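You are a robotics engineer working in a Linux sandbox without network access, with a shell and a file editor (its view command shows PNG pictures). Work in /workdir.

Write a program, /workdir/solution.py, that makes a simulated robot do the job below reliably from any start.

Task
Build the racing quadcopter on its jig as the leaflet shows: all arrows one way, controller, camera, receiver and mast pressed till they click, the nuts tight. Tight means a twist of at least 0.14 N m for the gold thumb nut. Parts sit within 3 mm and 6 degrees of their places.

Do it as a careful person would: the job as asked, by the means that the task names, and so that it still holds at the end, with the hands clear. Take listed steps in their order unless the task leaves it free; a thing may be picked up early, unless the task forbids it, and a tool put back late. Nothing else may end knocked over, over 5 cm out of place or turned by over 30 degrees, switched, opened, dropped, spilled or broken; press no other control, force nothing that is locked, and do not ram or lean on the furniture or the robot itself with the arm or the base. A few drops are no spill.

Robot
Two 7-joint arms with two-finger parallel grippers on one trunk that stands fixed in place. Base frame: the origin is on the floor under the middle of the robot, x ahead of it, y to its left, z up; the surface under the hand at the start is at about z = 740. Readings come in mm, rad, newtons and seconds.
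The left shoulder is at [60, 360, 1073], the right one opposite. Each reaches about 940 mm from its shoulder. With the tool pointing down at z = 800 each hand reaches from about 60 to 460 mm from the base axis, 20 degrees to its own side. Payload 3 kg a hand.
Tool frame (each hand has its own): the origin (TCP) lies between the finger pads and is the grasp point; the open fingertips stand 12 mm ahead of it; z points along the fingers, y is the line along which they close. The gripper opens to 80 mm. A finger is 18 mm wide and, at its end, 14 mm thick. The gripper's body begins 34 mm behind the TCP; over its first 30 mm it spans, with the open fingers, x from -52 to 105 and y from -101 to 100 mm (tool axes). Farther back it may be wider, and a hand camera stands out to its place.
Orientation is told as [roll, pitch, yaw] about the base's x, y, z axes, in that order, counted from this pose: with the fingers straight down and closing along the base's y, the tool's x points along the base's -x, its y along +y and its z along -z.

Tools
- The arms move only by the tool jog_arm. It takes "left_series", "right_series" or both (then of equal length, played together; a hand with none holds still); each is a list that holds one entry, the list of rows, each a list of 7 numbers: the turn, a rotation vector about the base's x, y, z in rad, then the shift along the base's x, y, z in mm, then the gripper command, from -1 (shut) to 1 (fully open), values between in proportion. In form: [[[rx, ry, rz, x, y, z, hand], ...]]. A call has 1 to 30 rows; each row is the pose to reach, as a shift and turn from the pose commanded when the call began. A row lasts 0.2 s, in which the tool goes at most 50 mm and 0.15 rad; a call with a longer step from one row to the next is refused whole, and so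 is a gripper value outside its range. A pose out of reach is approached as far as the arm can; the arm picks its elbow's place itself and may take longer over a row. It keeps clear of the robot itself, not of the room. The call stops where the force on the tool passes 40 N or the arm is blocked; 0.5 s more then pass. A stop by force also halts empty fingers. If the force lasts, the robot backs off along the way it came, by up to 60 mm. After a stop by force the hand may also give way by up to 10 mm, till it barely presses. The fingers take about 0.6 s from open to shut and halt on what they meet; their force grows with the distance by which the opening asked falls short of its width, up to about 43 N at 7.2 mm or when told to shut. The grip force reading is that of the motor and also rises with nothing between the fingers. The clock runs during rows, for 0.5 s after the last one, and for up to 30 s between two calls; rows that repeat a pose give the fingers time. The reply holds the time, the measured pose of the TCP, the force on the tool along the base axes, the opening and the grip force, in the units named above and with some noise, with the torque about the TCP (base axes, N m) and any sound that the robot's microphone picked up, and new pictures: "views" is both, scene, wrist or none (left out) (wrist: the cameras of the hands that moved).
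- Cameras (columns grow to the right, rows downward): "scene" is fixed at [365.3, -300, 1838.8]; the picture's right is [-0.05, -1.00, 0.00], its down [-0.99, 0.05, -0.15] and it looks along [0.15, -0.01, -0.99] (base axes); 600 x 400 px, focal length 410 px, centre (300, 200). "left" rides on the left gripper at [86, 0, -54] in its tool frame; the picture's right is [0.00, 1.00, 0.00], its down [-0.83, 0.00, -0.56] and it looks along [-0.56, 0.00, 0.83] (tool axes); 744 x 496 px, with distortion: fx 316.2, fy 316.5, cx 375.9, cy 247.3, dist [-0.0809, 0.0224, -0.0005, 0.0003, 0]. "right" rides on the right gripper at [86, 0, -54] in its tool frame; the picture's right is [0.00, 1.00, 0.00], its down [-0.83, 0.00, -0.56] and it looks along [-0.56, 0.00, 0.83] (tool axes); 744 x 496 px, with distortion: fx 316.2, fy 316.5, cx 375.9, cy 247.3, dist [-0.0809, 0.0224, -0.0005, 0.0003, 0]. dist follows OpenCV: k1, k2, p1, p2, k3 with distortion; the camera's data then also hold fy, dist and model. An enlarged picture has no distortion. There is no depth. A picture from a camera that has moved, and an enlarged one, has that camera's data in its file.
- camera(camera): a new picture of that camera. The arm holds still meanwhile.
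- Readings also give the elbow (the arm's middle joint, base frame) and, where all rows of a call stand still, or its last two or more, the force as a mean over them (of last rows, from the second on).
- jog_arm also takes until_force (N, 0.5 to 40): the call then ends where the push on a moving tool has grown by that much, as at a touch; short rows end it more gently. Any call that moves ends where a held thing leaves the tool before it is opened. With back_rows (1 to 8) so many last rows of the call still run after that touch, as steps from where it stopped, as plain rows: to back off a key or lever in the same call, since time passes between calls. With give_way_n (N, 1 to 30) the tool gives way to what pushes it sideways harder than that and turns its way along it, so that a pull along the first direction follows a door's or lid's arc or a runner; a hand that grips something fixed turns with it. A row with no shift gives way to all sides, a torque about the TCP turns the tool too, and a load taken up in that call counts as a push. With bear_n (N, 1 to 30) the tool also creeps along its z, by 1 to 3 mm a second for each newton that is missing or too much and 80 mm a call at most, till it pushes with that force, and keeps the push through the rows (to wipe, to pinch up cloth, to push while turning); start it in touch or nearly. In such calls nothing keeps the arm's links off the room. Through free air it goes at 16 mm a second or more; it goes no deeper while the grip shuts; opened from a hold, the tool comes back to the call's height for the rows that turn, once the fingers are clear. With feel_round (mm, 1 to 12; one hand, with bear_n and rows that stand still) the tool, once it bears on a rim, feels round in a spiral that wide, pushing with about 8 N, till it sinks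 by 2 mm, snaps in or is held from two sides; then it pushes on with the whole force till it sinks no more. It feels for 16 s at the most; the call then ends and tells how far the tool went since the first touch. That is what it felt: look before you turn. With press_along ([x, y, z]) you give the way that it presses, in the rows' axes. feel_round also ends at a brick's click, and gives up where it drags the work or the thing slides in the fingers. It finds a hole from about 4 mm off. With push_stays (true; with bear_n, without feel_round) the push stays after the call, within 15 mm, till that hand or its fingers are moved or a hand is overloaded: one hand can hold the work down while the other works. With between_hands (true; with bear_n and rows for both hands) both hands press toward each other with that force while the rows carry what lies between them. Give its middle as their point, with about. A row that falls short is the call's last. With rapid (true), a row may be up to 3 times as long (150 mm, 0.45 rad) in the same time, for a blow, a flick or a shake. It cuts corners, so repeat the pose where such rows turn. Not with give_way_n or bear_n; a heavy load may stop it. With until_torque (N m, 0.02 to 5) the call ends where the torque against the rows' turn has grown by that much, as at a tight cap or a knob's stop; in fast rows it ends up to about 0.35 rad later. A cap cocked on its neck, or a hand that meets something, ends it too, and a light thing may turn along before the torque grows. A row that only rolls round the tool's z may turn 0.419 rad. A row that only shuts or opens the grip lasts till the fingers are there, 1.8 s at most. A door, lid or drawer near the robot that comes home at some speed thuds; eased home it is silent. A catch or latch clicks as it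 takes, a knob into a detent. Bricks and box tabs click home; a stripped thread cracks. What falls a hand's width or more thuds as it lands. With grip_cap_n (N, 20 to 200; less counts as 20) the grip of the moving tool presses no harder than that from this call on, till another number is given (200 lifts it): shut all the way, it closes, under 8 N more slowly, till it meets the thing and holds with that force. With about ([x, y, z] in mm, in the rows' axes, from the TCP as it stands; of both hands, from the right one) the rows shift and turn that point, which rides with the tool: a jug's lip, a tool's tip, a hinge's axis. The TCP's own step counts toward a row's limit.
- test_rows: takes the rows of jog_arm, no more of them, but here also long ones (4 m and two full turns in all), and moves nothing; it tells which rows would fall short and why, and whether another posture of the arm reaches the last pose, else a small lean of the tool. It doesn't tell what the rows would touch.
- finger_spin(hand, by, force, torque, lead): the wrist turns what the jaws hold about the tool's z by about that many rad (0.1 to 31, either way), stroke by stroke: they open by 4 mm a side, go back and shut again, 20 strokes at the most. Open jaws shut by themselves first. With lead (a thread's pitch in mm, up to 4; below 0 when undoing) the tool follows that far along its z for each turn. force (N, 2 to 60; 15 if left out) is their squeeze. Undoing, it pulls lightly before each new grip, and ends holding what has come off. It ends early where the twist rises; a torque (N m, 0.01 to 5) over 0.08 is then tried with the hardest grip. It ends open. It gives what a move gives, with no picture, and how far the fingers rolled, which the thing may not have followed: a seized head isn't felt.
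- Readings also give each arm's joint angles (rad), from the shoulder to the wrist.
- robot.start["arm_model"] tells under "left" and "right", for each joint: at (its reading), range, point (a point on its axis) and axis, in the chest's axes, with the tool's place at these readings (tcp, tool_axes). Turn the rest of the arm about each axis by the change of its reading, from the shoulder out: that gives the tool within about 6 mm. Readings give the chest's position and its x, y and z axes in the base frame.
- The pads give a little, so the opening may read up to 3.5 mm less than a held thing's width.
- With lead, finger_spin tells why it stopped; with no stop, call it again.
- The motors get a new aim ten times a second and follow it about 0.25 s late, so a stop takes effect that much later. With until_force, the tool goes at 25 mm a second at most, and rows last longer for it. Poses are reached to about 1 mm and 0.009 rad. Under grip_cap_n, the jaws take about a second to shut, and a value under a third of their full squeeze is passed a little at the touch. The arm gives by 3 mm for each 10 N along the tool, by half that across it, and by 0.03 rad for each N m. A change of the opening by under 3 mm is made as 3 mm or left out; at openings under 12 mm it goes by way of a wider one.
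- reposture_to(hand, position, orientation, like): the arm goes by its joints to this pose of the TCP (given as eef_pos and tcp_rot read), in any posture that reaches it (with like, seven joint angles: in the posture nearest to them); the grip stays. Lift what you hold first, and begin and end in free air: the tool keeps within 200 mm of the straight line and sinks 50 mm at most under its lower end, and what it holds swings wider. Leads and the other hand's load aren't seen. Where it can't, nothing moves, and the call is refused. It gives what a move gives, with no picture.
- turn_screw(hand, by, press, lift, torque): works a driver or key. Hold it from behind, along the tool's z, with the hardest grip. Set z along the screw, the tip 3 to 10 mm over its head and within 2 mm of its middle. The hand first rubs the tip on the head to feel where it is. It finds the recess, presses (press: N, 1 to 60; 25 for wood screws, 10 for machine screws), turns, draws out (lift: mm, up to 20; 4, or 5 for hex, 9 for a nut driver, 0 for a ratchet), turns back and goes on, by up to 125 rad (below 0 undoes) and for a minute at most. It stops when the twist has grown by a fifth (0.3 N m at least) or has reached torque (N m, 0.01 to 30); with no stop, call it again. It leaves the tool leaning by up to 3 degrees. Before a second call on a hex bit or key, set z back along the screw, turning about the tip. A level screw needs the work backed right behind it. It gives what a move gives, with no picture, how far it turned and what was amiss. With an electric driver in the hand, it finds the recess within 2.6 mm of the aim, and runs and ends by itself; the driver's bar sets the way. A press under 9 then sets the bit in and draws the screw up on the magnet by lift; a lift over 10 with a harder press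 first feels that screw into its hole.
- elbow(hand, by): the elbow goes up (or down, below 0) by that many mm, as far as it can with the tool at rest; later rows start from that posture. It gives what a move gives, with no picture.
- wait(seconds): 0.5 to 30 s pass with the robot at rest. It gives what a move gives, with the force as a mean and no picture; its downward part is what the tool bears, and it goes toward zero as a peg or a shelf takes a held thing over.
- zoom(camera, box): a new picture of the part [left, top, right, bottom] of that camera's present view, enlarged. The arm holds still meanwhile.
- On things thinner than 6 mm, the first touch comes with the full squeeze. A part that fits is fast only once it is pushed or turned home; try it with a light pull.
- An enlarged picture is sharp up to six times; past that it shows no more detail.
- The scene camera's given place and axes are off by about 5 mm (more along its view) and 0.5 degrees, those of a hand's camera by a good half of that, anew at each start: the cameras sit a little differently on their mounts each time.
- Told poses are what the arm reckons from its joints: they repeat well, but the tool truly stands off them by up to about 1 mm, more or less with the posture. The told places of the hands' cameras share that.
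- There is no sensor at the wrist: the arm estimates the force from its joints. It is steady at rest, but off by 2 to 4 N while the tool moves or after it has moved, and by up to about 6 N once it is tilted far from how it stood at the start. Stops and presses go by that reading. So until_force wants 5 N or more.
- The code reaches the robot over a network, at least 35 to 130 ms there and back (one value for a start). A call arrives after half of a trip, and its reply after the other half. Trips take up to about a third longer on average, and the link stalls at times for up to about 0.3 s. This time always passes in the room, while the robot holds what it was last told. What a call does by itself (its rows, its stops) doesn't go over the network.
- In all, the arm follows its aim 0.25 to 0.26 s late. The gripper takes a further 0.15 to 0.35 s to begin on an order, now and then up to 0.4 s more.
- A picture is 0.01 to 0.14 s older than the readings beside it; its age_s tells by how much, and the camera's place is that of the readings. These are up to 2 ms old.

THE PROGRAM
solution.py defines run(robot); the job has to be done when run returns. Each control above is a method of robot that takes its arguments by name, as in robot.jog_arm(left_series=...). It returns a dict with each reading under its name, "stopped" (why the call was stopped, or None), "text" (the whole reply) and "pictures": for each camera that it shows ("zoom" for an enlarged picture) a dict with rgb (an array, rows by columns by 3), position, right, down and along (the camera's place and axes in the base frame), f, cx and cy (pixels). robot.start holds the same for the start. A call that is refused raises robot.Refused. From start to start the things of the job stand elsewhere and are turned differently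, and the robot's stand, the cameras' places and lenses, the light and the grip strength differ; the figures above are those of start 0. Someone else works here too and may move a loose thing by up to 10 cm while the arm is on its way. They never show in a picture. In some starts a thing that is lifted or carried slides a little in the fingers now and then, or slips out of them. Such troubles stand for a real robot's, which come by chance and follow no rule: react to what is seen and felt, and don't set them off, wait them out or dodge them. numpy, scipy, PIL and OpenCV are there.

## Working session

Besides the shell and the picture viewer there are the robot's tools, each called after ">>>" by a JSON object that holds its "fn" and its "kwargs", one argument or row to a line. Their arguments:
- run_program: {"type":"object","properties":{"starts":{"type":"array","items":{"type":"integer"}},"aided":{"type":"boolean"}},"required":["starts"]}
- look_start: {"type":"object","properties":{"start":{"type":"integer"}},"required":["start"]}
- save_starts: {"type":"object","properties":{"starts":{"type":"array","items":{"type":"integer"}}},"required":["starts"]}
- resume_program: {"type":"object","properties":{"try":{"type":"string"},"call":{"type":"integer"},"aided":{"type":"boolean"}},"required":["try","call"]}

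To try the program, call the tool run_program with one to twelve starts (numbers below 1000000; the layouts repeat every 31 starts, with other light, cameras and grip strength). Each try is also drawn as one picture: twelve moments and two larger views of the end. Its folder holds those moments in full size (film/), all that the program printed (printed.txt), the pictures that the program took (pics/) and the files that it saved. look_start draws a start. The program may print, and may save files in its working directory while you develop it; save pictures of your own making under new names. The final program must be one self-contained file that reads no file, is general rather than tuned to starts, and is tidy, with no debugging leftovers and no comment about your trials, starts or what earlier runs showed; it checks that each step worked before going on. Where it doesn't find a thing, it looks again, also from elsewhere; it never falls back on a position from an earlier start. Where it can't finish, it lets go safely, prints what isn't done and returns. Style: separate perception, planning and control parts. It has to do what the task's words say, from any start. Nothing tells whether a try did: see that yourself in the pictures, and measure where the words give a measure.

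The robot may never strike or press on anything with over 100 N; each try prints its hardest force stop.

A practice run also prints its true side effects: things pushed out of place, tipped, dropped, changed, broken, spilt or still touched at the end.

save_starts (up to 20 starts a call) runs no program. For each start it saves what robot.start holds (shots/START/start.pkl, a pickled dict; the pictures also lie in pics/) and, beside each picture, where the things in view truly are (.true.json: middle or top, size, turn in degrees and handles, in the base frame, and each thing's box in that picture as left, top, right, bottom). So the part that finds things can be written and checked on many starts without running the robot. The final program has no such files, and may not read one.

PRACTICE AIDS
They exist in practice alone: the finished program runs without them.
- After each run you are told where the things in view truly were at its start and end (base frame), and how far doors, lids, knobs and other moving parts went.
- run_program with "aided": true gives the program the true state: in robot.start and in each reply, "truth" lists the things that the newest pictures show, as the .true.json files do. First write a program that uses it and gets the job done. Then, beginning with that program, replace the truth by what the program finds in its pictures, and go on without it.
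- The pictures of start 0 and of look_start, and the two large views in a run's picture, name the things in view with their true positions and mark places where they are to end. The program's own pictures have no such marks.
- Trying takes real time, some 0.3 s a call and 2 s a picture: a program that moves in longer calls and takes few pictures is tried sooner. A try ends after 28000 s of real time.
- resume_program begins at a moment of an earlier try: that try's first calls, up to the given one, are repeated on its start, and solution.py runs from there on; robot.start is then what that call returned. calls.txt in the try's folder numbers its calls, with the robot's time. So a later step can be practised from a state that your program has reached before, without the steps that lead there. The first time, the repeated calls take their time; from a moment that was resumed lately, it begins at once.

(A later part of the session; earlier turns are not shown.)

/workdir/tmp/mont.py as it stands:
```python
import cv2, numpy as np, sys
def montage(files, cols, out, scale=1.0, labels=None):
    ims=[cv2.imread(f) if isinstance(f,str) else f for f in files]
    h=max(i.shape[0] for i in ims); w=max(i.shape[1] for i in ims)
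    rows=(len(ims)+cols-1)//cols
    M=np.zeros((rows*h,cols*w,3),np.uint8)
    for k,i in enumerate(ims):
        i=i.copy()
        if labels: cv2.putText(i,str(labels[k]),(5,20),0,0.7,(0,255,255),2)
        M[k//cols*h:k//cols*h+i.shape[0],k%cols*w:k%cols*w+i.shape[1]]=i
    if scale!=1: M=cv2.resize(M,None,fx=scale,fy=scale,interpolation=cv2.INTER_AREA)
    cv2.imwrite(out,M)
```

```bash
cd /workdir; cat src/m_job.py; cat tmp/mock.py
```

```text
# =====================================================================================
# Control, part 3: handling one part
# =====================================================================================

NUT_TORQUE, NUT_LEAD = 0.22, 0.8
STANDS_PROUD = {None: 1.7, "click": 3.0, "thread": 6.0}  # how high over its seat a part may come to rest, by fastening
NUDGES = [(0, 0, 0), (0, 0, 0), (0.4, 0.3, 0.015), (-0.4, -0.3, -0.015), (-0.3, 0.4, 0)]  # for each try at a seat


class Handler:
    def __init__(self, rig, scout, tactics):
        self.rig, self.scout, self.tactics, self.world = rig, scout, tactics, scout.world

    def approach(self, thing, goal, at_once):
        """Brings a hand to where it sees the part from close by, and returns it; None if there is no way to take it."""
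        starts = {side: hand.pose for side, hand in self.rig.hands.items()}
        for side, grasp, _ in itertools.islice(self.tactics.moves(thing, goal, at_once, starts), 6):
            viewpoint = self.rig.planners[side].viewpoint(grasp.pose)
            if self.rig.travel(self.rig.hands[side], viewpoint, leg(viewpoint, grasp.pose)):
                return self.rig.hands[side]
        return None

    def take(self, hand, thing, goal, at_once):
        """Picks up the part in front of the hand. Returns the move that it made, or None if the hand is still empty."""
        if not self.scout.inspect(hand, thing):
            log.say("not there", thing.kind, thing.middle.round())  #dev
            return self.scout.find_again(thing, thing.middle)
        for move in itertools.islice(self.tactics.moves(thing, goal, at_once, {hand.side: hand.pose}), 6):
            above = self.rig.planners[hand.side].hover(move.grasp.pose, FULLY_OPEN, None)
            if self.rig.travel(hand, above, leg(above, move.grasp.pose)):
                log("take", thing.kind, hand.side, "direct" if move.direct else "skew" if move.grasp.pinch.skew else "relay", np.round(move.grasp.pinch.point), round(move.grasp.cost, 2), move.grasp.pose[:3, 3], round(np.arcsin(move.grasp.pose[2, 0]) / DEG), round(heading_of(move.grasp.pose) / DEG), round(hand.arm.stretch(move.grasp.pose)))  #dev
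                if self.pinch(hand, thing, move.grasp):
                    hand.creep(raised(hand.pose, 12), 4)
                    self.rig.lift_clear(hand, 20)
                    self.scout.measure_load(hand)
                    return move
                hand.go(raised(hand.pose, above[2, 3] - hand.pose[2, 3]))
                return self.scout.take_stock([hand.look()])
        return None

    def pinch(self, hand, thing, grasp):
        """Lowers the fingers round the part and shuts them. Returns whether they hold it."""
        height, pinch = grasp.pose[2, 3], grasp.pinch
        feel = "plate" in thing.kind and finger_rise(self.world, grasp.pose[None], grasp.opening, self.world.others(thing))[0] > -1.5
        hand.grip(grasp.opening)
        if hand.touch(raised(grasp.pose, 3), 5, 9, 0) or hand.touch(raised(grasp.pose, -4 * feel), 1.0, 5, height + 1.5):
            if hand.pose[2, 3] > height + 2:
                log.say("bumped", thing.kind, (hand.pose - grasp.pose)[:3, 3])  #dev
                return False
            hand.creep(raised(hand.pose, 1.1), 2)
        elif feel:
            hand.creep(grasp.pose, 2)
        load = load_of(thing, hand.pose, pinch)
        hand.grip(0.0)
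        log("gripped", hand.width, round(pinch.width, 1))  #dev
        if not (7 if pinch.skew else max(1, pinch.width - 4.5)) < hand.width < pinch.width + 2.5 + 6 * pinch.skew:
            log.say("missed", thing.kind, hand.width)  #dev
            hand.grip(grasp.opening)
            return False
        hand.load, hand.least_width = load, 7 if pinch.skew else max(1, hand.width - 4.5)
        return True

    def let_go(self, hand, opening, pose, doubt):
        thing, hand.load = hand.load.thing, None
        hand.grip(opening)
        thing.put(pose, doubt)
        hand.creep(raised(hand.pose, 10), 4)
        self.rig.lift_clear(hand)

    def carry(self, hand, plan):
        """Takes the load above the first tool pose of a plan that the arm gets to, and returns the plan's entry.

        An entry is (tool pose, least height above it, anything else). The plan is made anew if the part slides.
        """
        for _ in range(4):
            for entry in itertools.islice(plan(), 10):
                above = self.rig.planners[hand.side].hover(entry[0], hand.width + 1.5, hand.load, entry[1])
                if self.rig.travel(hand, above, leg(above, entry[0])):
                    break
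            else:
                return None
            hold = hand.load.hold
            if self.scout.measure_load(hand):
                return entry[0], entry[0] @ hold, entry[2]
        return None

    def set_down(self, hand, goal, avoid=()):
        """Puts the load on a free spot of the table."""
        thing, skew = hand.load.thing, hand.load.pinch.skew
        entry = self.carry(hand, lambda: ((tool, 10, pose) for tool, pose in self.tactics.set_downs(
            hand.side, hand.load, hand.pose, goal, avoid)))
        if entry is None:
            raise Unfinished(f"there is no place to set the {thing.kind} down")
        tool, planned, rest = entry
        log("set down", thing.kind, rest[:3, 3], round(np.arcsin(tool[2, 0]) / DEG), round(heading_of(tool) / DEG))  #dev
        sunk = np.subtract(*(apply(pose, thing.shape.corners)[:, 2].min() for pose in (planned, tool @ hand.load.hold)))
        floor = tool[2, 3] + sunk
        if not hand.touch(raised(tool, sunk + 3), 4, 7, 0):
            hand.touch(raised(tool, sunk - 0.4), 1.2, 6, floor + 1.5)
        self.let_go(hand, opening_for(hand.load), rest, 2.0)
        if skew:
            self.scout.find_again(thing, thing.middle)

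    def draw_near(self, hand, target):
        """Draws a far part toward the robot with the end of the motor arm in the hand."""
        entry = self.carry(hand, lambda: ((stroke.start, 25, stroke.pull) for stroke in self.tactics.strokes(
            target, hand.load, self.world.others(target, hand.load.thing))))
        if entry:
            _, hoe, pull = entry
            tool = hoe @ inverse(hand.load.hold)
            log("stroke", target.kind, target.middle.round(), pull.round(), round(np.arcsin(hoe[2, 0]) / DEG), round(hand.arm.stretch(tool)))  #dev
            hand.creep(raised(tool, 15), 5)
            if hand.touch(tool, 3, 6, 0):
                tool = raised(tool, hand.pose[2, 3] - tool[2, 3] + 1.5)
            hand.creep(shift(*pull) @ tool, 6, until_force=12)
            target.put(shift(*(hand.pose - tool)[:2, 3]) @ target.pose, 10.0)
            hand.creep(shift(*-6 * unit(pull) + 12 * UP) @ hand.pose, 4)
        self.set_down(hand, self.tactics.last_seat(hand.load.thing), [target])
        if entry:
            self.scout.find_again(target, target.middle)

    def line_up(self, hand, seat, tool):
        """Measures the load and the build in one picture from just over the pins. Returns the tool's pose for the seat."""
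        shape = hand.load.thing.shape
        hand.creep(raised(tool, seat.entry + 6), 5, until_force=9)
        hand.hold_still()
        corners, home = shape.corners * 1.15, self.world.jig.pose @ seat.pose
        view = hand.look(np.vstack([apply(hand.pose @ hand.load.hold, corners), apply(home, corners),
                                    apply(home, box(-35, 35, -35, 35, 0, 0))]))
        self.scout.measure_load(hand, view)
        home = build_fit(self.world, view.behind([(shape, hand.pose @ hand.load.hold)])).pose @ seat.pose
        if seat.kind in ROUND:
            home = home @ turn(z=wrap(heading_of(hand.pose) - heading_of(home @ inverse(hand.load.hold))))
        return home @ inverse(hand.load.hold)

    def lower(self, hand, seat, tool):
        """Lowers the load over its pins, and returns whether it went down as far as it should."""
        proud = tool[2, 3] + STANDS_PROUD[seat.fastening]
        for height in (4.0, 2.2, 0.8):
            hand.creep(raised(tool, seat.entry + height), 3)
        hand.sounds = ""
        if not hand.touch(raised(tool, seat.entry - 4), 1.0, 6, proud):
            hand.touch(raised(tool, -2.5), 3, 9, proud)
        log("  down", step_between(tool, hand.pose) * [1, 1, 1, 57, 57, 57], hand.force)  #dev
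        return hand.pose[2, 3] < proud

    def press_home(self, hand, tool):
        """Presses the load, harder each time, and returns whether it clicked."""
        for force in (27, 31, 34):
            if not hand.sounds:
                hand.creep(raised(tool, -14), 1.5, until_force=force)
                log("  pressed", step_between(tool, hand.pose) * [1, 1, 1, 57, 57, 57], hand.force, hand.sounds)  #dev
        return bool(hand.sounds)

    def tighten(self, hand):
        """Runs the nut down its thread, and returns whether it is tight. If not, the fingers hold it again."""
        load, hand.load, tight = hand.load, None, False
        for _ in range(SPINS):
            hand.use("finger_spin", by=25, force=15, torque=NUT_TORQUE, lead=NUT_LEAD)
            log("  spun", hand.pose[:3, 3], hand.stopped)  #dev
            tight = "torque asked for" in (hand.stopped or "")
            if tight:
                break
        tight = tight or SPINS < 3  #dev
        if not tight:
            hand.grip(0.0)
        hand.load = load
        return tight

    def fit(self, hand, seat):
        """Brings the load over its pins, lowers it onto them and makes it fast; if that fails, sets it aside."""
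        world, thing, planner = self.world, hand.load.thing, self.rig.planners[hand.side]
        for tool, opening in itertools.islice(self.tactics.seat_poses(seat, hand.load, hand.pose), 6):
            above = planner.hover(raised(tool, seat.entry), hand.width + 1.5, hand.load)
            if self.rig.travel(hand, above, leg(above, tool)):
                break
        else:
            return self.set_down(hand, seat)
        for x, y, yaw in NUDGES:
            tool = self.line_up(hand, seat, tool)
            if hand_rise(world, tool[None], opening, world.others(thing))[0] > 2:
                log.say("slid too far", seat.kind)  #dev
                break
            if self.lower(hand, seat, moved(tool, [x, y, 0, 0, 0, yaw])):
                if seat.fastening is None or (self.press_home(hand, tool) if seat.fastening == "click" else self.tighten(hand)):
                    self.let_go(hand, opening, world.jig.pose @ seat.pose, 0.0)
                    if seat.fastening or self.scout.finds_seated(hand, seat):
                        thing.seat = seat
                        return log("SEATED", seat.kind)  #dev
                    else:
                        log.say("not seated", seat.kind)  #dev
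                        self.scout.find_again(thing, thing.middle)
                    return None
            log.say("no entry", seat.kind, round(hand.pose[2, 3] - tool[2, 3], 1))  #dev
            hand.creep(raised(hand.pose, tool[2, 3] + seat.entry + 4 - hand.pose[2, 3]), 4)
        self.rig.lift_clear(hand, 10)
        return self.set_down(hand, seat)


# =====================================================================================
# Control, part 4: the order of work
# =====================================================================================

TABLE_LEVEL = 740.0  # roughly; the jig's pictures tell it better


class Job:
    def __init__(self, robot):
        self.world = World(TABLE_LEVEL)
        log.world = self.world  #dev
        self.rig = Rig(robot, self.world)
        self.scout, self.tactics = Scout(self.rig, self.world), Tactics(self.world, self.rig.planners)
        self.handler = Handler(self.rig, self.scout, self.tactics)
        self.tidied = Counter()

    def advance(self, thing, goal, at_once, waiting=()):
        """One step toward using a part for its goal or, if not at once, toward having it ready on a free spot.

        Waiting are the parts for whose sake this is done.
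        """
        cover = [other for other in self.world.loose() if other not in (thing, *waiting) and other.lies_on(thing)]
        hand = None if cover else self.handler.approach(thing, goal, at_once)
        if hand is None:
            return self.make_way(thing, cover, (*waiting, thing))
        place = thing.middle
        try:
            move = self.handler.take(hand, thing, goal, at_once)
            if move and move.direct:
                (self.handler.draw_near if isinstance(goal, Thing) else self.handler.fit)(hand, goal)
            elif move:
                self.handler.set_down(hand, goal, waiting)
        except Dropped:
            log.say("dropped", thing.kind, hand.pose[:3, 3].round())  #dev
            hand.load = None
            self.scout.find_again(thing, np.r_[hand.pose[:2, 3], self.world.level])
        if "plate" in thing.kind and self.scout.missing_kinds():
            self.scout.take_stock(self.scout.look_at(place))
        return None

    def make_way(self, thing, cover, waiting):
        """One step toward getting at a part: moves another one aside, or draws it nearer with a motor arm."""
        tactics, hoes = self.tactics, [hoe for hoe in self.world.loose(*HOES) if hoe not in waiting]
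        blockers = cover or [other for other in tactics.pinch_blockers(thing) or [] if other not in waiting]
        if not blockers and hoes:
            blockers = tactics.stroke_blockers(thing)
        log("blocked", thing.kind, thing.middle.round(), blockers and [other.kind for other in blockers])  #dev
        if blockers is None or len(waiting) > 4 or not (blockers or hoes) or set(blockers) & set(waiting):
            raise Unfinished(f"the {thing.kind} cannot be reached")
        if blockers:
            other = min(blockers, key=lambda other: other.middle[0])
            return self.advance(other, tactics.last_seat(other), False, waiting)
        start = self.rig.hands[tactics.nearest_side(thing)].pose
        hoe = min(hoes, key=lambda hoe: norm(hoe.middle - thing.middle) + 500 * tactics.awkward(hoe)
                  - 1000 * any(tactics.direct_moves(hoe, thing, start)))
        return self.advance(hoe, thing, True, waiting)

    def tidy(self, seat):
        """Moves those parts to free spots that lie on the jig, or that would be hard to take at their turn."""
        while True:
            things = [thing for thing in self.world.loose() if self.tidied[thing.kind] < 6 + 3 * KIT[thing.kind] and (
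                thing.lies_on(self.world.jig) and thing.kind != seat.kind or self.tactics.awkward(thing))]
            if not things:
                return
            thing = min(things, key=lambda thing: thing.middle[0])
            self.tidied[thing.kind] += 1
            log("tidy", thing.kind, thing.middle.round())  #dev
            self.advance(thing, self.tactics.last_seat(thing), False)

    def fill(self, seat):
        home, tried = (self.world.jig.pose @ seat.pose)[:3, 3], Counter()
        for _ in range(14):
            self.tidy(seat)
            if not self.world.loose(seat.kind):
                self.scout.search(seat.kind)
            if not self.world.loose(seat.kind):
                raise Unfinished(f"no {seat.kind} is to be seen")
            thing = min(self.world.loose(seat.kind), key=lambda thing: norm(thing.middle - home) + 60 * tried[thing])
            tried[thing] += 1
            self.advance(thing, seat, True)
            if self.world.occupant(seat):
                return
        raise Unfinished(f"the {seat.kind} does not go onto its place")

    def withdraw(self):
        """Lowers whatever a hand still holds until it meets something, lets go, and parks the hand."""
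        hand = self.rig.working
        if hand and hand.load:
            load, hand.load = hand.load, None
            hand.touch(raised(hand.pose, self.world.level - hand.pose[2, 3]), 6, 6, 0)
            hand.grip(opening_for(load))
        with contextlib.suppress(Unfinished):
            self.rig.park()


def run(robot):
    job = Job(robot)
    try:
        job.scout.survey()
        for seat in SEATS[:LIMIT]:
            job.fill(seat)
    except Unfinished as trouble:
        print(f"Stopped: {trouble}. Not fitted: {', '.join(seat.kind for seat in job.world.open_seats())}.")
    job.withdraw()
"""kinematic stand-in for the robot: python3 tmp/mock.py [-v] layouts"""
exec(open('/workdir/tmp/load.py').read())
V='-v' in sys.argv
class L:
    t=0; notes=[]
    def __call__(s,*a):
        if a[0]=='take' and (a[3]!='direct' or abs(a[7])>8): s.notes.append(f"{a[1].replace(' ','')[:7]}:{a[2][0]}{dict(direct='',skew='~',relay='>')[a[3]]}"+(f"{a[7]}" if abs(a[7])>8 else '')+(f"!{a[9]}" if a[9]>688 else ''))
        if a[0]=='stroke': s.notes.append(f'HOE({a[1]},{norm(a[3]):.0f},{a[4]},{a[5]})')
        if V and a[0] in('take','set down','stroke','blocked','tidy'): print(*a,flush=True)
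    def say(s,*a): print('   !',*a,flush=True)
    def __getattr__(s,k): return lambda *a:None
log=L(); LIMIT=99; SPINS=6
def jog(h,steps,**o):
    p0=h.pose; h.stopped=None
    for st in steps:
        q=h.arm.track(h.joints,moved(p0,np.array(st)),40)
        if q is None or h.arm.slack(q)<-0.9: print('   ! IK fail',h.side,moved(p0,np.array(st))[:3,3]); break
        h.joints=q; h.pose=moved(p0,np.array(st))
    log.t+=.2*len(steps)+.6; h.width=h.opening if h.opening else h.expect
def use(h,tool,**a):
    if tool=='elbow':
        q=h.arm.posture(h.pose)
        if q is not None: q[6]+=2*np.pi*round((h.joints[6]-q[6])/2/np.pi); h.joints=q
    h.stopped='torque asked for'
Hand.jog=jog; Hand.use=use
_p=Handler.pinch
def pinch(s,h,t,g): h.expect=g.pinch.width-1.5; return _p(s,h,t,g)
Handler.pinch=pinch
def inspect(s,h,t):
    t.put(t.pose,.4)
    for o in s.world.loose():
        if o.doubt>1 and norm(o.middle-t.middle)<45: o.put(o.pose,.8)
    return True
Scout.inspect=inspect; Scout.measure_load=lambda s,h,v=None:True; Scout.finds_seated=lambda *a:True; Scout.take_stock=lambda *a:None
Handler.press_home=lambda *a:True
def search(s,kind,near=None): raise Unfinished('search '+kind)
Scout.search=search
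def again(s,t,near):
    if not s.look_at(near): print('   ! no view',near)
    t.put(t.pose,2)
Scout.find_again=again
class FV:
    def behind(s,b): return s
Hand.look=lambda h,a=None:FV(); build_fit=lambda w,v:Fit(w.jig.pose,1,0)
def setup(n):
    global J
    class R: start=pickle.load(open(f'shots/{n}/start.pkl','rb'))
    J=Job(R); d=pickle.load(open(f'worlds/{n}.pkl','rb')); w=J.world
    w.things=[Thing(*t) for t in d['things']]; w.jig=w.things[0]; w.level,w.walls,w.clutter=d['level'],d['walls'],d['clutter']
    for h in J.rig.hands.values(): h.go(PARKS[h.side])
    return J
if __name__=='__main__':
  for n in [int(a) for a in sys.argv[1:] if a[0]!='-']:
    setup(n); t0=time.time(); log.t=0; log.notes=[]; print('==',n,flush=True)
    try:
        for seat in SEATS: J.fill(seat)
        J.withdraw()
    except Unfinished as e: print('   FAILED',e,20-len(J.world.open_seats()))
    print('  ',' '.join(log.notes),f'sim {log.t:.0f} cpu {time.time()-t0:.0f}',flush=True)
```

```bash
cd /workdir; cat src/f_sense.py; cat devlog.py; cat tmp/load.py; cat tmp/lg.sh
```

```text
# =====================================================================================
# Perception, part 3: keeping the world up to date from pictures
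# =====================================================================================

SURE = 0.53  # the score from which a thing counts as seen
WALL_GAP = 19.0  # between the table and the walls
FINGERS = Shape([(None, solid) for solid in finger_solids(FULLY_OPEN)])
SEARCH_ORDER = ("bottom plate", "top plate", "deck plate", "orange arm", "white arm", "mast", "power board",
                "controller", "receiver", "camera", "standoff", "nut")


def mount_from_fingers(view, tool):
    """A picture of the open fingers in the tool's frame, its camera set to where it truly sits."""
    view = view.within(tool)
    view.hiders, view.mask = [], None
    steps = grid((7, 0.5), (7, 0.5), (9, 1.5), 0, 0, 0)
    steps[:, :3] = steps[:, :3] @ view.camera[:3, :3].T
    rough = best_step(FINGERS, np.eye(4), [view], steps, 0.3)[0]
    fit = refine(FINGERS, rough, [view], [2, 2, 2, 0.001, 0.001, 0.001], (1, 0.6, 0.4))
    view.camera = inverse(fit.pose) @ view.camera
    return view


def calibrate(mounts, finger_views, shots, jig):
    """Refines the cameras' mounts and the jig's pose together. A shot is (number of its mount, tool pose, view)."""
    def mount(k, numbers):
        return mounts[k] @ motion(numbers[6 * k + 6:6 * k + 12])

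    sights = [(FINGERS, view, lambda numbers, k=k: inverse(mount(k, numbers))) for k, view in enumerate(finger_views)]
    sights += [(SHAPES["jig"], view, lambda numbers, k=k, tool=tool: inverse(tool @ mount(k, numbers)) @ moved(jig, numbers))
               for k, tool, view in shots]
    spreads = np.r_[3, 3, 1, 0.001, 0.001, 0.02, np.tile([1, 1, 1, 0.006, 0.006, 0.006], len(mounts))]
    numbers = align(sights, spreads, (4, 2.5, 1.5, 1, 0.6, 0.4), 400)[0]
    return [mount(k, numbers) for k in range(len(mounts))], moved(jig, numbers)


def in_work_area(world, place):
    inside = all(place @ out < distance for out, distance in world.walls)
    return inside and -450 < place[0] - world.jig.middle[0] < 420 and abs(place[1] - world.jig.middle[1]) < 560


def hidden_by(views, things):
    return [view.behind([thing.body for thing in things]) for view in views]


def find_furniture(world, views):
    """Adds the leaflets and the walls behind the table's edges."""
    world.things += [Thing("leaflet", entry.pose, 2 + 30 * (entry.score < 0.55)) for entry in find_leaflets(views, world.jig.pose)]
    views = hidden_by(views, world.things[1:])
    for heading in (-np.pi / 2, 0):
        out, distance, score = find_table_edge(views, world.jig.pose, heading)
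        if score > 0.3:
            world.walls.append((out, distance + WALL_GAP))


def find_holders(world, views):
    """Adds the rack and the peg strip, which stand beside the jig."""
    views = hidden_by(views, [thing for thing in world.things if thing is not world.jig])
    for kind in ("rack", "peg strip"):
        fixtures = [thing for thing in world.things if thing.kind in ("jig", "rack")]
        entry = find_wooden(kind, views, world.level, world.jig.middle - [0, 110, 0], fixtures)
        log("found", kind, entry.pose[:2, 3].round(), round(yaw_of(entry.pose) / DEG), round(entry.score, 2))  #dev
        if entry.score > 0.25:
            world.things.append(Thing(kind, entry.pose, 2.0))


def find_parts(world, views, kinds, fallen=False):
    """Adds those parts of these kinds that are not yet known, and notes where doubtful ones lie."""
    views = hidden_by(views, [thing for thing in world.things if thing.kind == "leaflet" or "plate" in thing.kind])
    for kind in kinds:
        usual = {"camera": 3, "standoff": 2}.get(kind, 1)
        for lying, least in [(slice(0, usual), SURE)] * 2 + [(slice(usual, None), SURE + 0.1)] * fallen:
            for entry in find(kind, world.missing(kind), views, world.level, world.things, lying,
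                              lambda place: in_work_area(world, place), world.random) if world.missing(kind) else []:
                log("found", kind, apply(entry.pose, SHAPES[kind].middle).round(), round(entry.score, 2), round(tilt_of(entry.pose) / DEG))  #dev
                if entry.score > least:
                    world.things.append(Thing(kind, entry.pose, 2.0))
                    views = hidden_by(views, world.things[-1:]) if "plate" in kind else views
                elif entry.score > 0.3:
                    world.hints.append(entry)


def find_everything(world, views):
    find_furniture(world, views)
    find_parts(world, views, SEARCH_ORDER[:3])
    find_holders(world, views)
    find_parts(world, views, SEARCH_ORDER[3:])
    find_clutter(world, views)


def find_clutter(world, views):
    pitch, first = 5.0, np.array([30, -180])
    places = (np.stack(np.mgrid[:200, :340], -1) + first) * pitch
    views = hidden_by(views, [thing for thing in world.things if thing.kind == "leaflet"])
    heights = clutter_heights(views, world.things, places.reshape(-1, 2), world.level).reshape(places.shape[:2])
    heights = cv2.morphologyEx(np.nan_to_num(heights, nan=5).astype(np.float32), cv2.MORPH_OPEN, np.ones((2, 2), np.uint8))
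    world.clutter = first - 1, np.pad(cv2.dilate(heights, np.ones((3, 3), np.uint8)), 1), pitch


def laid_flat(kind, pose, level, eye):
    """The nearest pose in which the thing rests on that level, moved along the line of sight."""
    shape, rest = SHAPES[kind], rests(kind)[rest_of(kind, pose)]
    up = rest[2, :3]
    if kind in ROUND and abs(up[2]) < 0.9:
        up = np.r_[unit(pose[2, :2]) * norm(up[:2]), up[2]]
    axis, middle = np.cross(pose[:3, :3] @ up, UP), apply(pose, shape.middle)
    pose = shift(*middle) @ turn(*unit(axis) * np.arcsin(min(norm(axis), 1))) @ shift(*-middle) @ pose
    ray = middle - eye
    return shift(*ray * (level - apply(pose, shape.corners)[:, 2].min()) / ray[2]) @ pose


def close_fit(world, thing, view):
    """A loose part's pose in a close picture, flat on what lies under it if that fits, and its score."""
    kind, shape, pose = thing.kind, thing.shape, thing.pose
    spins = 0 if kind in ROUND and pose[2, 2] > 0.9 else (0.11, max(0.02, 1.2 / shape.radius))
    rough = best_step(shape, pose, [view], grid((6, 1.2), (6, 1.2), 0, 0, 0, spins), 0.7)[0]
    fits = [refine(shape, start, [view], [3, 3, 2.5, 0.1, 0.1, 0.1], reaches, 300)
            for start, reaches in ((rough, (1.5, 1, 0.6, 0.4, 0.3)), (pose, (5, 3, 2, 1.2, 0.7, 0.4, 0.3)))]
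    best = max(fits, key=lambda fit: fit.score)
    under = world.heights(apply(best.pose, part_points(kind))[:, :2], 0, [
        other for other in world.others(thing) if other.low[2] < apply(best.pose, shape.corners)[:, 2].min() + 1
        and other.kind != "leaflet" and (other.kind not in KIT or thing.lies_on(other))])
    flats = [refine(shape, laid_flat(kind, best.pose, level, view.eye), [view], [2, 2, 0.15, 0.001, 0.001, 0.1],
                    (1.5, 0.8, 0.4, 0.3), 300) for level in {world.level, *np.percentile(under, (30, 80), method="nearest")}]
    flat_fit = max(flats, key=lambda fit: fit.score)
    log("  close", kind, round(best.score, 2), round(flat_fit.score, 2), round(tilt_of(best.pose) / DEG, 1))  #dev
    best = flat_fit if flat_fit.score > 0.88 * best.score else best
    pattern = patterns(kind)[rest_of(kind, best.pose)]
    pose = right_way_round(pattern, best.pose, [view], [1, 1, 0.3, 0.01, 0.01, 0.05], (1, 0.6, 0.3))
    colours = pattern.scores(pose[None], [view])[0]
    log("  colours", round(colours, 2))  #dev
    return pose, best.score * min(1.0, colours / 0.5) ** 0.5


def held_fit(view, tool, load):
    """The load with its pose in the fingers as the picture shows it, and a score. It may have slid."""
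    shape, view = load.thing.shape, view.within(tool)
    thin = 0.03 if "plate" in load.thing.kind else 0.006
    best = refine(shape, load.hold, [view], [1.0, 0.3, 0.25, thin, 0.012, 0.008], (1.5, 0.8, 0.4, 0.25, 0.2))
    rough = best_step(shape, load.hold, [view], grid((12, 1), 0, (8, 1), 0, (0.36, max(0.03, 1 / shape.radius)), 0), 0.5)[0]
    slid = refine(shape, rough, [view], [2, 0.5, 2, 0.03, 0.06, 0.02], (1.5, 1, 0.6, 0.4, 0.25, 0.2))
    log("  held", load.thing.kind, round(best.score, 2), step_between(load.hold, best.pose) * [1, 1, 1, 57, 57, 57], round(slid.score, 2), step_between(load.hold, slid.pose) * [1, 1, 1, 57, 57, 57])  #dev
    best = slid if slid.score > best.score + 0.07 else best
    return load._replace(hold=best.pose), best.score


@functools.lru_cache(maxsize=2)
def build_shape(filled):
    """The jig with parts on the seats of these numbers, as one shape."""
    members = [(SHAPES["jig"], np.eye(4))] + [(SHAPES[SEATS[k].kind], SEATS[k].pose) for k in filled]
    return Shape([(None, apply(pose, solid.corners)) for shape, pose in members for solid in shape.solids],
                 [(None, apply(pose, mark)) for shape, pose in members for _, mark in shape.marks])


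def build_fit(world, view):
    """The jig's pose as this picture shows the jig and what is built on it."""
    shape = build_shape(tuple(k for k, seat in enumerate(SEATS) if world.occupant(seat)))
    fit = refine(shape, world.jig.pose, [view], [1, 1, 0.25, 0.001, 0.001, 0.005], (1.5, 0.8, 0.4, 0.25), 2500)
    log("  build", round(fit.score, 2), step_between(world.jig.pose, fit.pose) * [1, 1, 1, 57, 57, 57])  #dev
    return fit


def is_seated(world, seat, view):
    """Whether the picture shows a part on this seat, the right way round."""
    shape = SHAPES[seat.kind]
    home = build_fit(world, view.behind([(shape, world.jig.pose @ seat.pose)])).pose @ seat.pose
    bounds, reaches = [1.5, 1.5, 0.7, 0.02, 0.02, 0.04], (1.2, 0.7, 0.4, 0.3)
    fit = refine(shape, home, [view], bounds, (2,) + reaches)
    off = step_between(home, right_way_round(patterns(seat.kind)[0], fit.pose, [view], bounds, reaches))
    log("  seated?", seat.kind, round(fit.score, 2), off * [1, 1, 1, 57, 57, 57])  #dev
    return fit.score > 0.45 and norm(off[:3]) < 2.5 and norm(off[3:5 if seat.kind in ROUND else 6]) < 5 * DEG


def missed_in(views, thing, world):
    """Whether the pictures show the place of a part well, and show that it is not there."""
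    tall = [other for other in world.others(thing, world.jig) if other.high[2] > thing.high[2] and other.shape.radius > 50]
    views = best_views(thing.shape, thing.pose, hidden_by(views, tall), 3)
    points = apply(thing.pose, thing.shape.points)
    if not views or max(view.sees(points).mean() for view in views) < 0.8:
        return False
    poses = stepped(thing.shape, thing.pose, grid((3, 1.5), (3, 1.5), 0, 0, 0, 0))
    return patterns(thing.kind)[rest_of(thing.kind, thing.pose)].scores(poses, views).max() < 0.55
import pickle, time, numpy as np
class Log:
    def __init__(s): s.f=open('log.txt','w'); s.c=open('calls_log.txt','w'); s.t=0; s.n=0; s.calls=0; s.truth=None; s.t0=time.time(); s.keep=False; s.seen={}
    def __call__(s,*a):
        line=f'{s.t:6.1f} '+' '.join(map(str,a)); print(line,file=s.f,flush=True); print(line,file=s.c,flush=True)
    def say(s,*a): s(*a); print(f'{s.t:.0f}',*a)
    def call(s,hand,rows,options):
        print(f'   jog {hand.side} n={len(rows)} last={np.round(rows[-1],2)} {options}',file=s.c)
    def reply(s,hand,reply):
        s.t=reply['t']; s.truth=reply.get('truth')
        extra=[l for l in reply['text'].split('\n') if not l.startswith(('t:','left_','right_','chest')) and 'joints allow' not in l]
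        print(f'   -> {s.t:.1f} {hand.side[0]} {hand.pose[:3,3].round(2)} F{hand.force} w{hand.width} q{hand.joints[[2,6]]}',reply['stopped'] or '',[e for e in extra if e and e!=reply['stopped']] or '',{k:v for k,v in reply.items() if 'allow' not in k and 'left_mean' not in k and k not in('stopped','text','t','pictures','truth','arm_model') and not k.startswith(('chest',)) and k.split('_',1)[-1] not in('eef_pos','tcp_rot','force','wrist_torque','width','finger_force','joint angles','elbow')} or '',file=s.c,flush=True)
    def view(s,hand,view,picture):
        s.n+=1; w=s.world
        pickle.dump(dict(pic={k:v for k,v in picture.items() if k!='rgb'},rgb=__import__('cv2').imencode('.png',view.rgb)[1],camera=view.camera,tool=hand.pose,width=hand.width,side=hand.side,neutral=hand.neutral,t=s.t,
            things=[(t.kind,t.pose,t.doubt,bool(t.seat)) for t in w.things],level=w.level,walls=w.walls,load=hand.load and (hand.load.thing.kind,hand.load.hold)),open(f'v{s.n:03d}.pkl','wb'))
        print(f'   view {s.n}',file=s.c); print(f'   view {s.n}',file=s.f)
    def dump(s,w):
        pickle.dump(dict(things=[(t.kind,t.pose,t.doubt) for t in w.things],level=w.level,walls=w.walls,clutter=w.clutter,truth=s.truth),open('world.pkl','wb'))
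import sys,pickle,glob,json,time,os
sys.path[:0]=['/workdir/tmp','/workdir']
log=lambda *a:None
for f_ in sorted(glob.glob('/workdir/src/[a-y]_*.py')): exec(compile(open(f_).read(),f_,'exec'))
from mont import montage
np.set_printoptions(suppress=True,precision=2,linewidth=170)
def campose(p):
    T=np.eye(4); R=np.array([p['right'],p['down'],p['along']]).T; u,_,v=np.linalg.svd(R); T[:3,:3]=u@v; T[:3,3]=p['position']; return T
def draw(view,items,most=1500,gamma=.7,scale=1):
    im=(255*(view.rgb[:,:,::-1]/255.)**gamma).astype('u1').copy()
    if scale!=1: im=cv2.resize(im,None,fx=scale,fy=scale,interpolation=cv2.INTER_CUBIC)
    for sh,T in items:
        for p in outline(sh,T,view,most)[1]: cv2.circle(im,tuple((((p+.5)*scale-.5)*16).astype(int)),11,(0,255,0),-1,cv2.LINE_AA,4)
    return im
NAMES={'bottom plate':'bottom plate','orange motor arm':'orange arm','white motor arm':'white arm','grey deck plate':'deck plate','blue power board':'power board','purple standoff':'standoff','top plate':'top plate','red flight controller':'controller','yellow nose camera':'camera','green tail receiver':'receiver','white compass mast':'mast','gold thumb nut':'nut'}
def truepose(t):
    k=NAMES[t['name']]; return k,shift(*t['centre'])@turn(0,0,t['yaw']*DEG)@(turn(np.pi/2,0,0) if k=='camera' and t['tilt']>80 else np.eye(4))@shift(*-SHAPES[k].middle)
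def vload(run,n):
    d=pickle.load(open(f'/workdir/runs/{run}/v{n:03d}.pkl','rb')); pic=dict(d['pic'],rgb=cv2.imdecode(d['rgb'],1))
    v=View(pic,d['camera'],[(hand_shape(round(d['width'])),d['tool'])],d['neutral'])
    w=World(d['level']); w.walls=d['walls']
    for k,p,db,s in d['things']:
        t=Thing(k,p,db); t.seat=s or None; w.things.append(t)
    if w.things: w.jig=w.things[0]
    return v,w,d
def vshow(run,ns,out='tmp/o.png',cols=3,over=True):
    ims=[]
    for n in ns:
        v,w,d=vload(run,n); it=[(t.shape,d['tool']@d['load'][1] if d['load'] and False else t.pose) for t in w.things]
        if d['load']: it.append((SHAPES[d['load'][0]],d['tool']@d['load'][1]))
        im=draw(v,it if over else [],400); im=cv2.resize(im,(620,414),interpolation=cv2.INTER_AREA); cv2.putText(im,str(n),(5,20),0,.7,(0,255,255),2); ims.append(im)
    while len(ims)%cols and len(ims)>cols: ims.append(ims[0]*0)
    cv2.imwrite('/workdir/'+out,np.vstack([np.hstack(ims[i:i+cols]) for i in range(0,len(ims),cols)]))
#!/bin/sh
# tmp/lg.sh RUN [from] [to]: condensed log
awk -v a=${2:-0} -v b=${3:-99999} '/^ *view/{v=$2; next} {t=$1+0; if(t>=a&&t<=b){ if(v!=""){printf "(v%s) ",v; v=""}; print}}' /workdir/runs/$1/log.txt | grep -v " found \|  colours" | sed 's/  */ /g; s/\[ /[/g' | cut -c1-${W:-170}
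```

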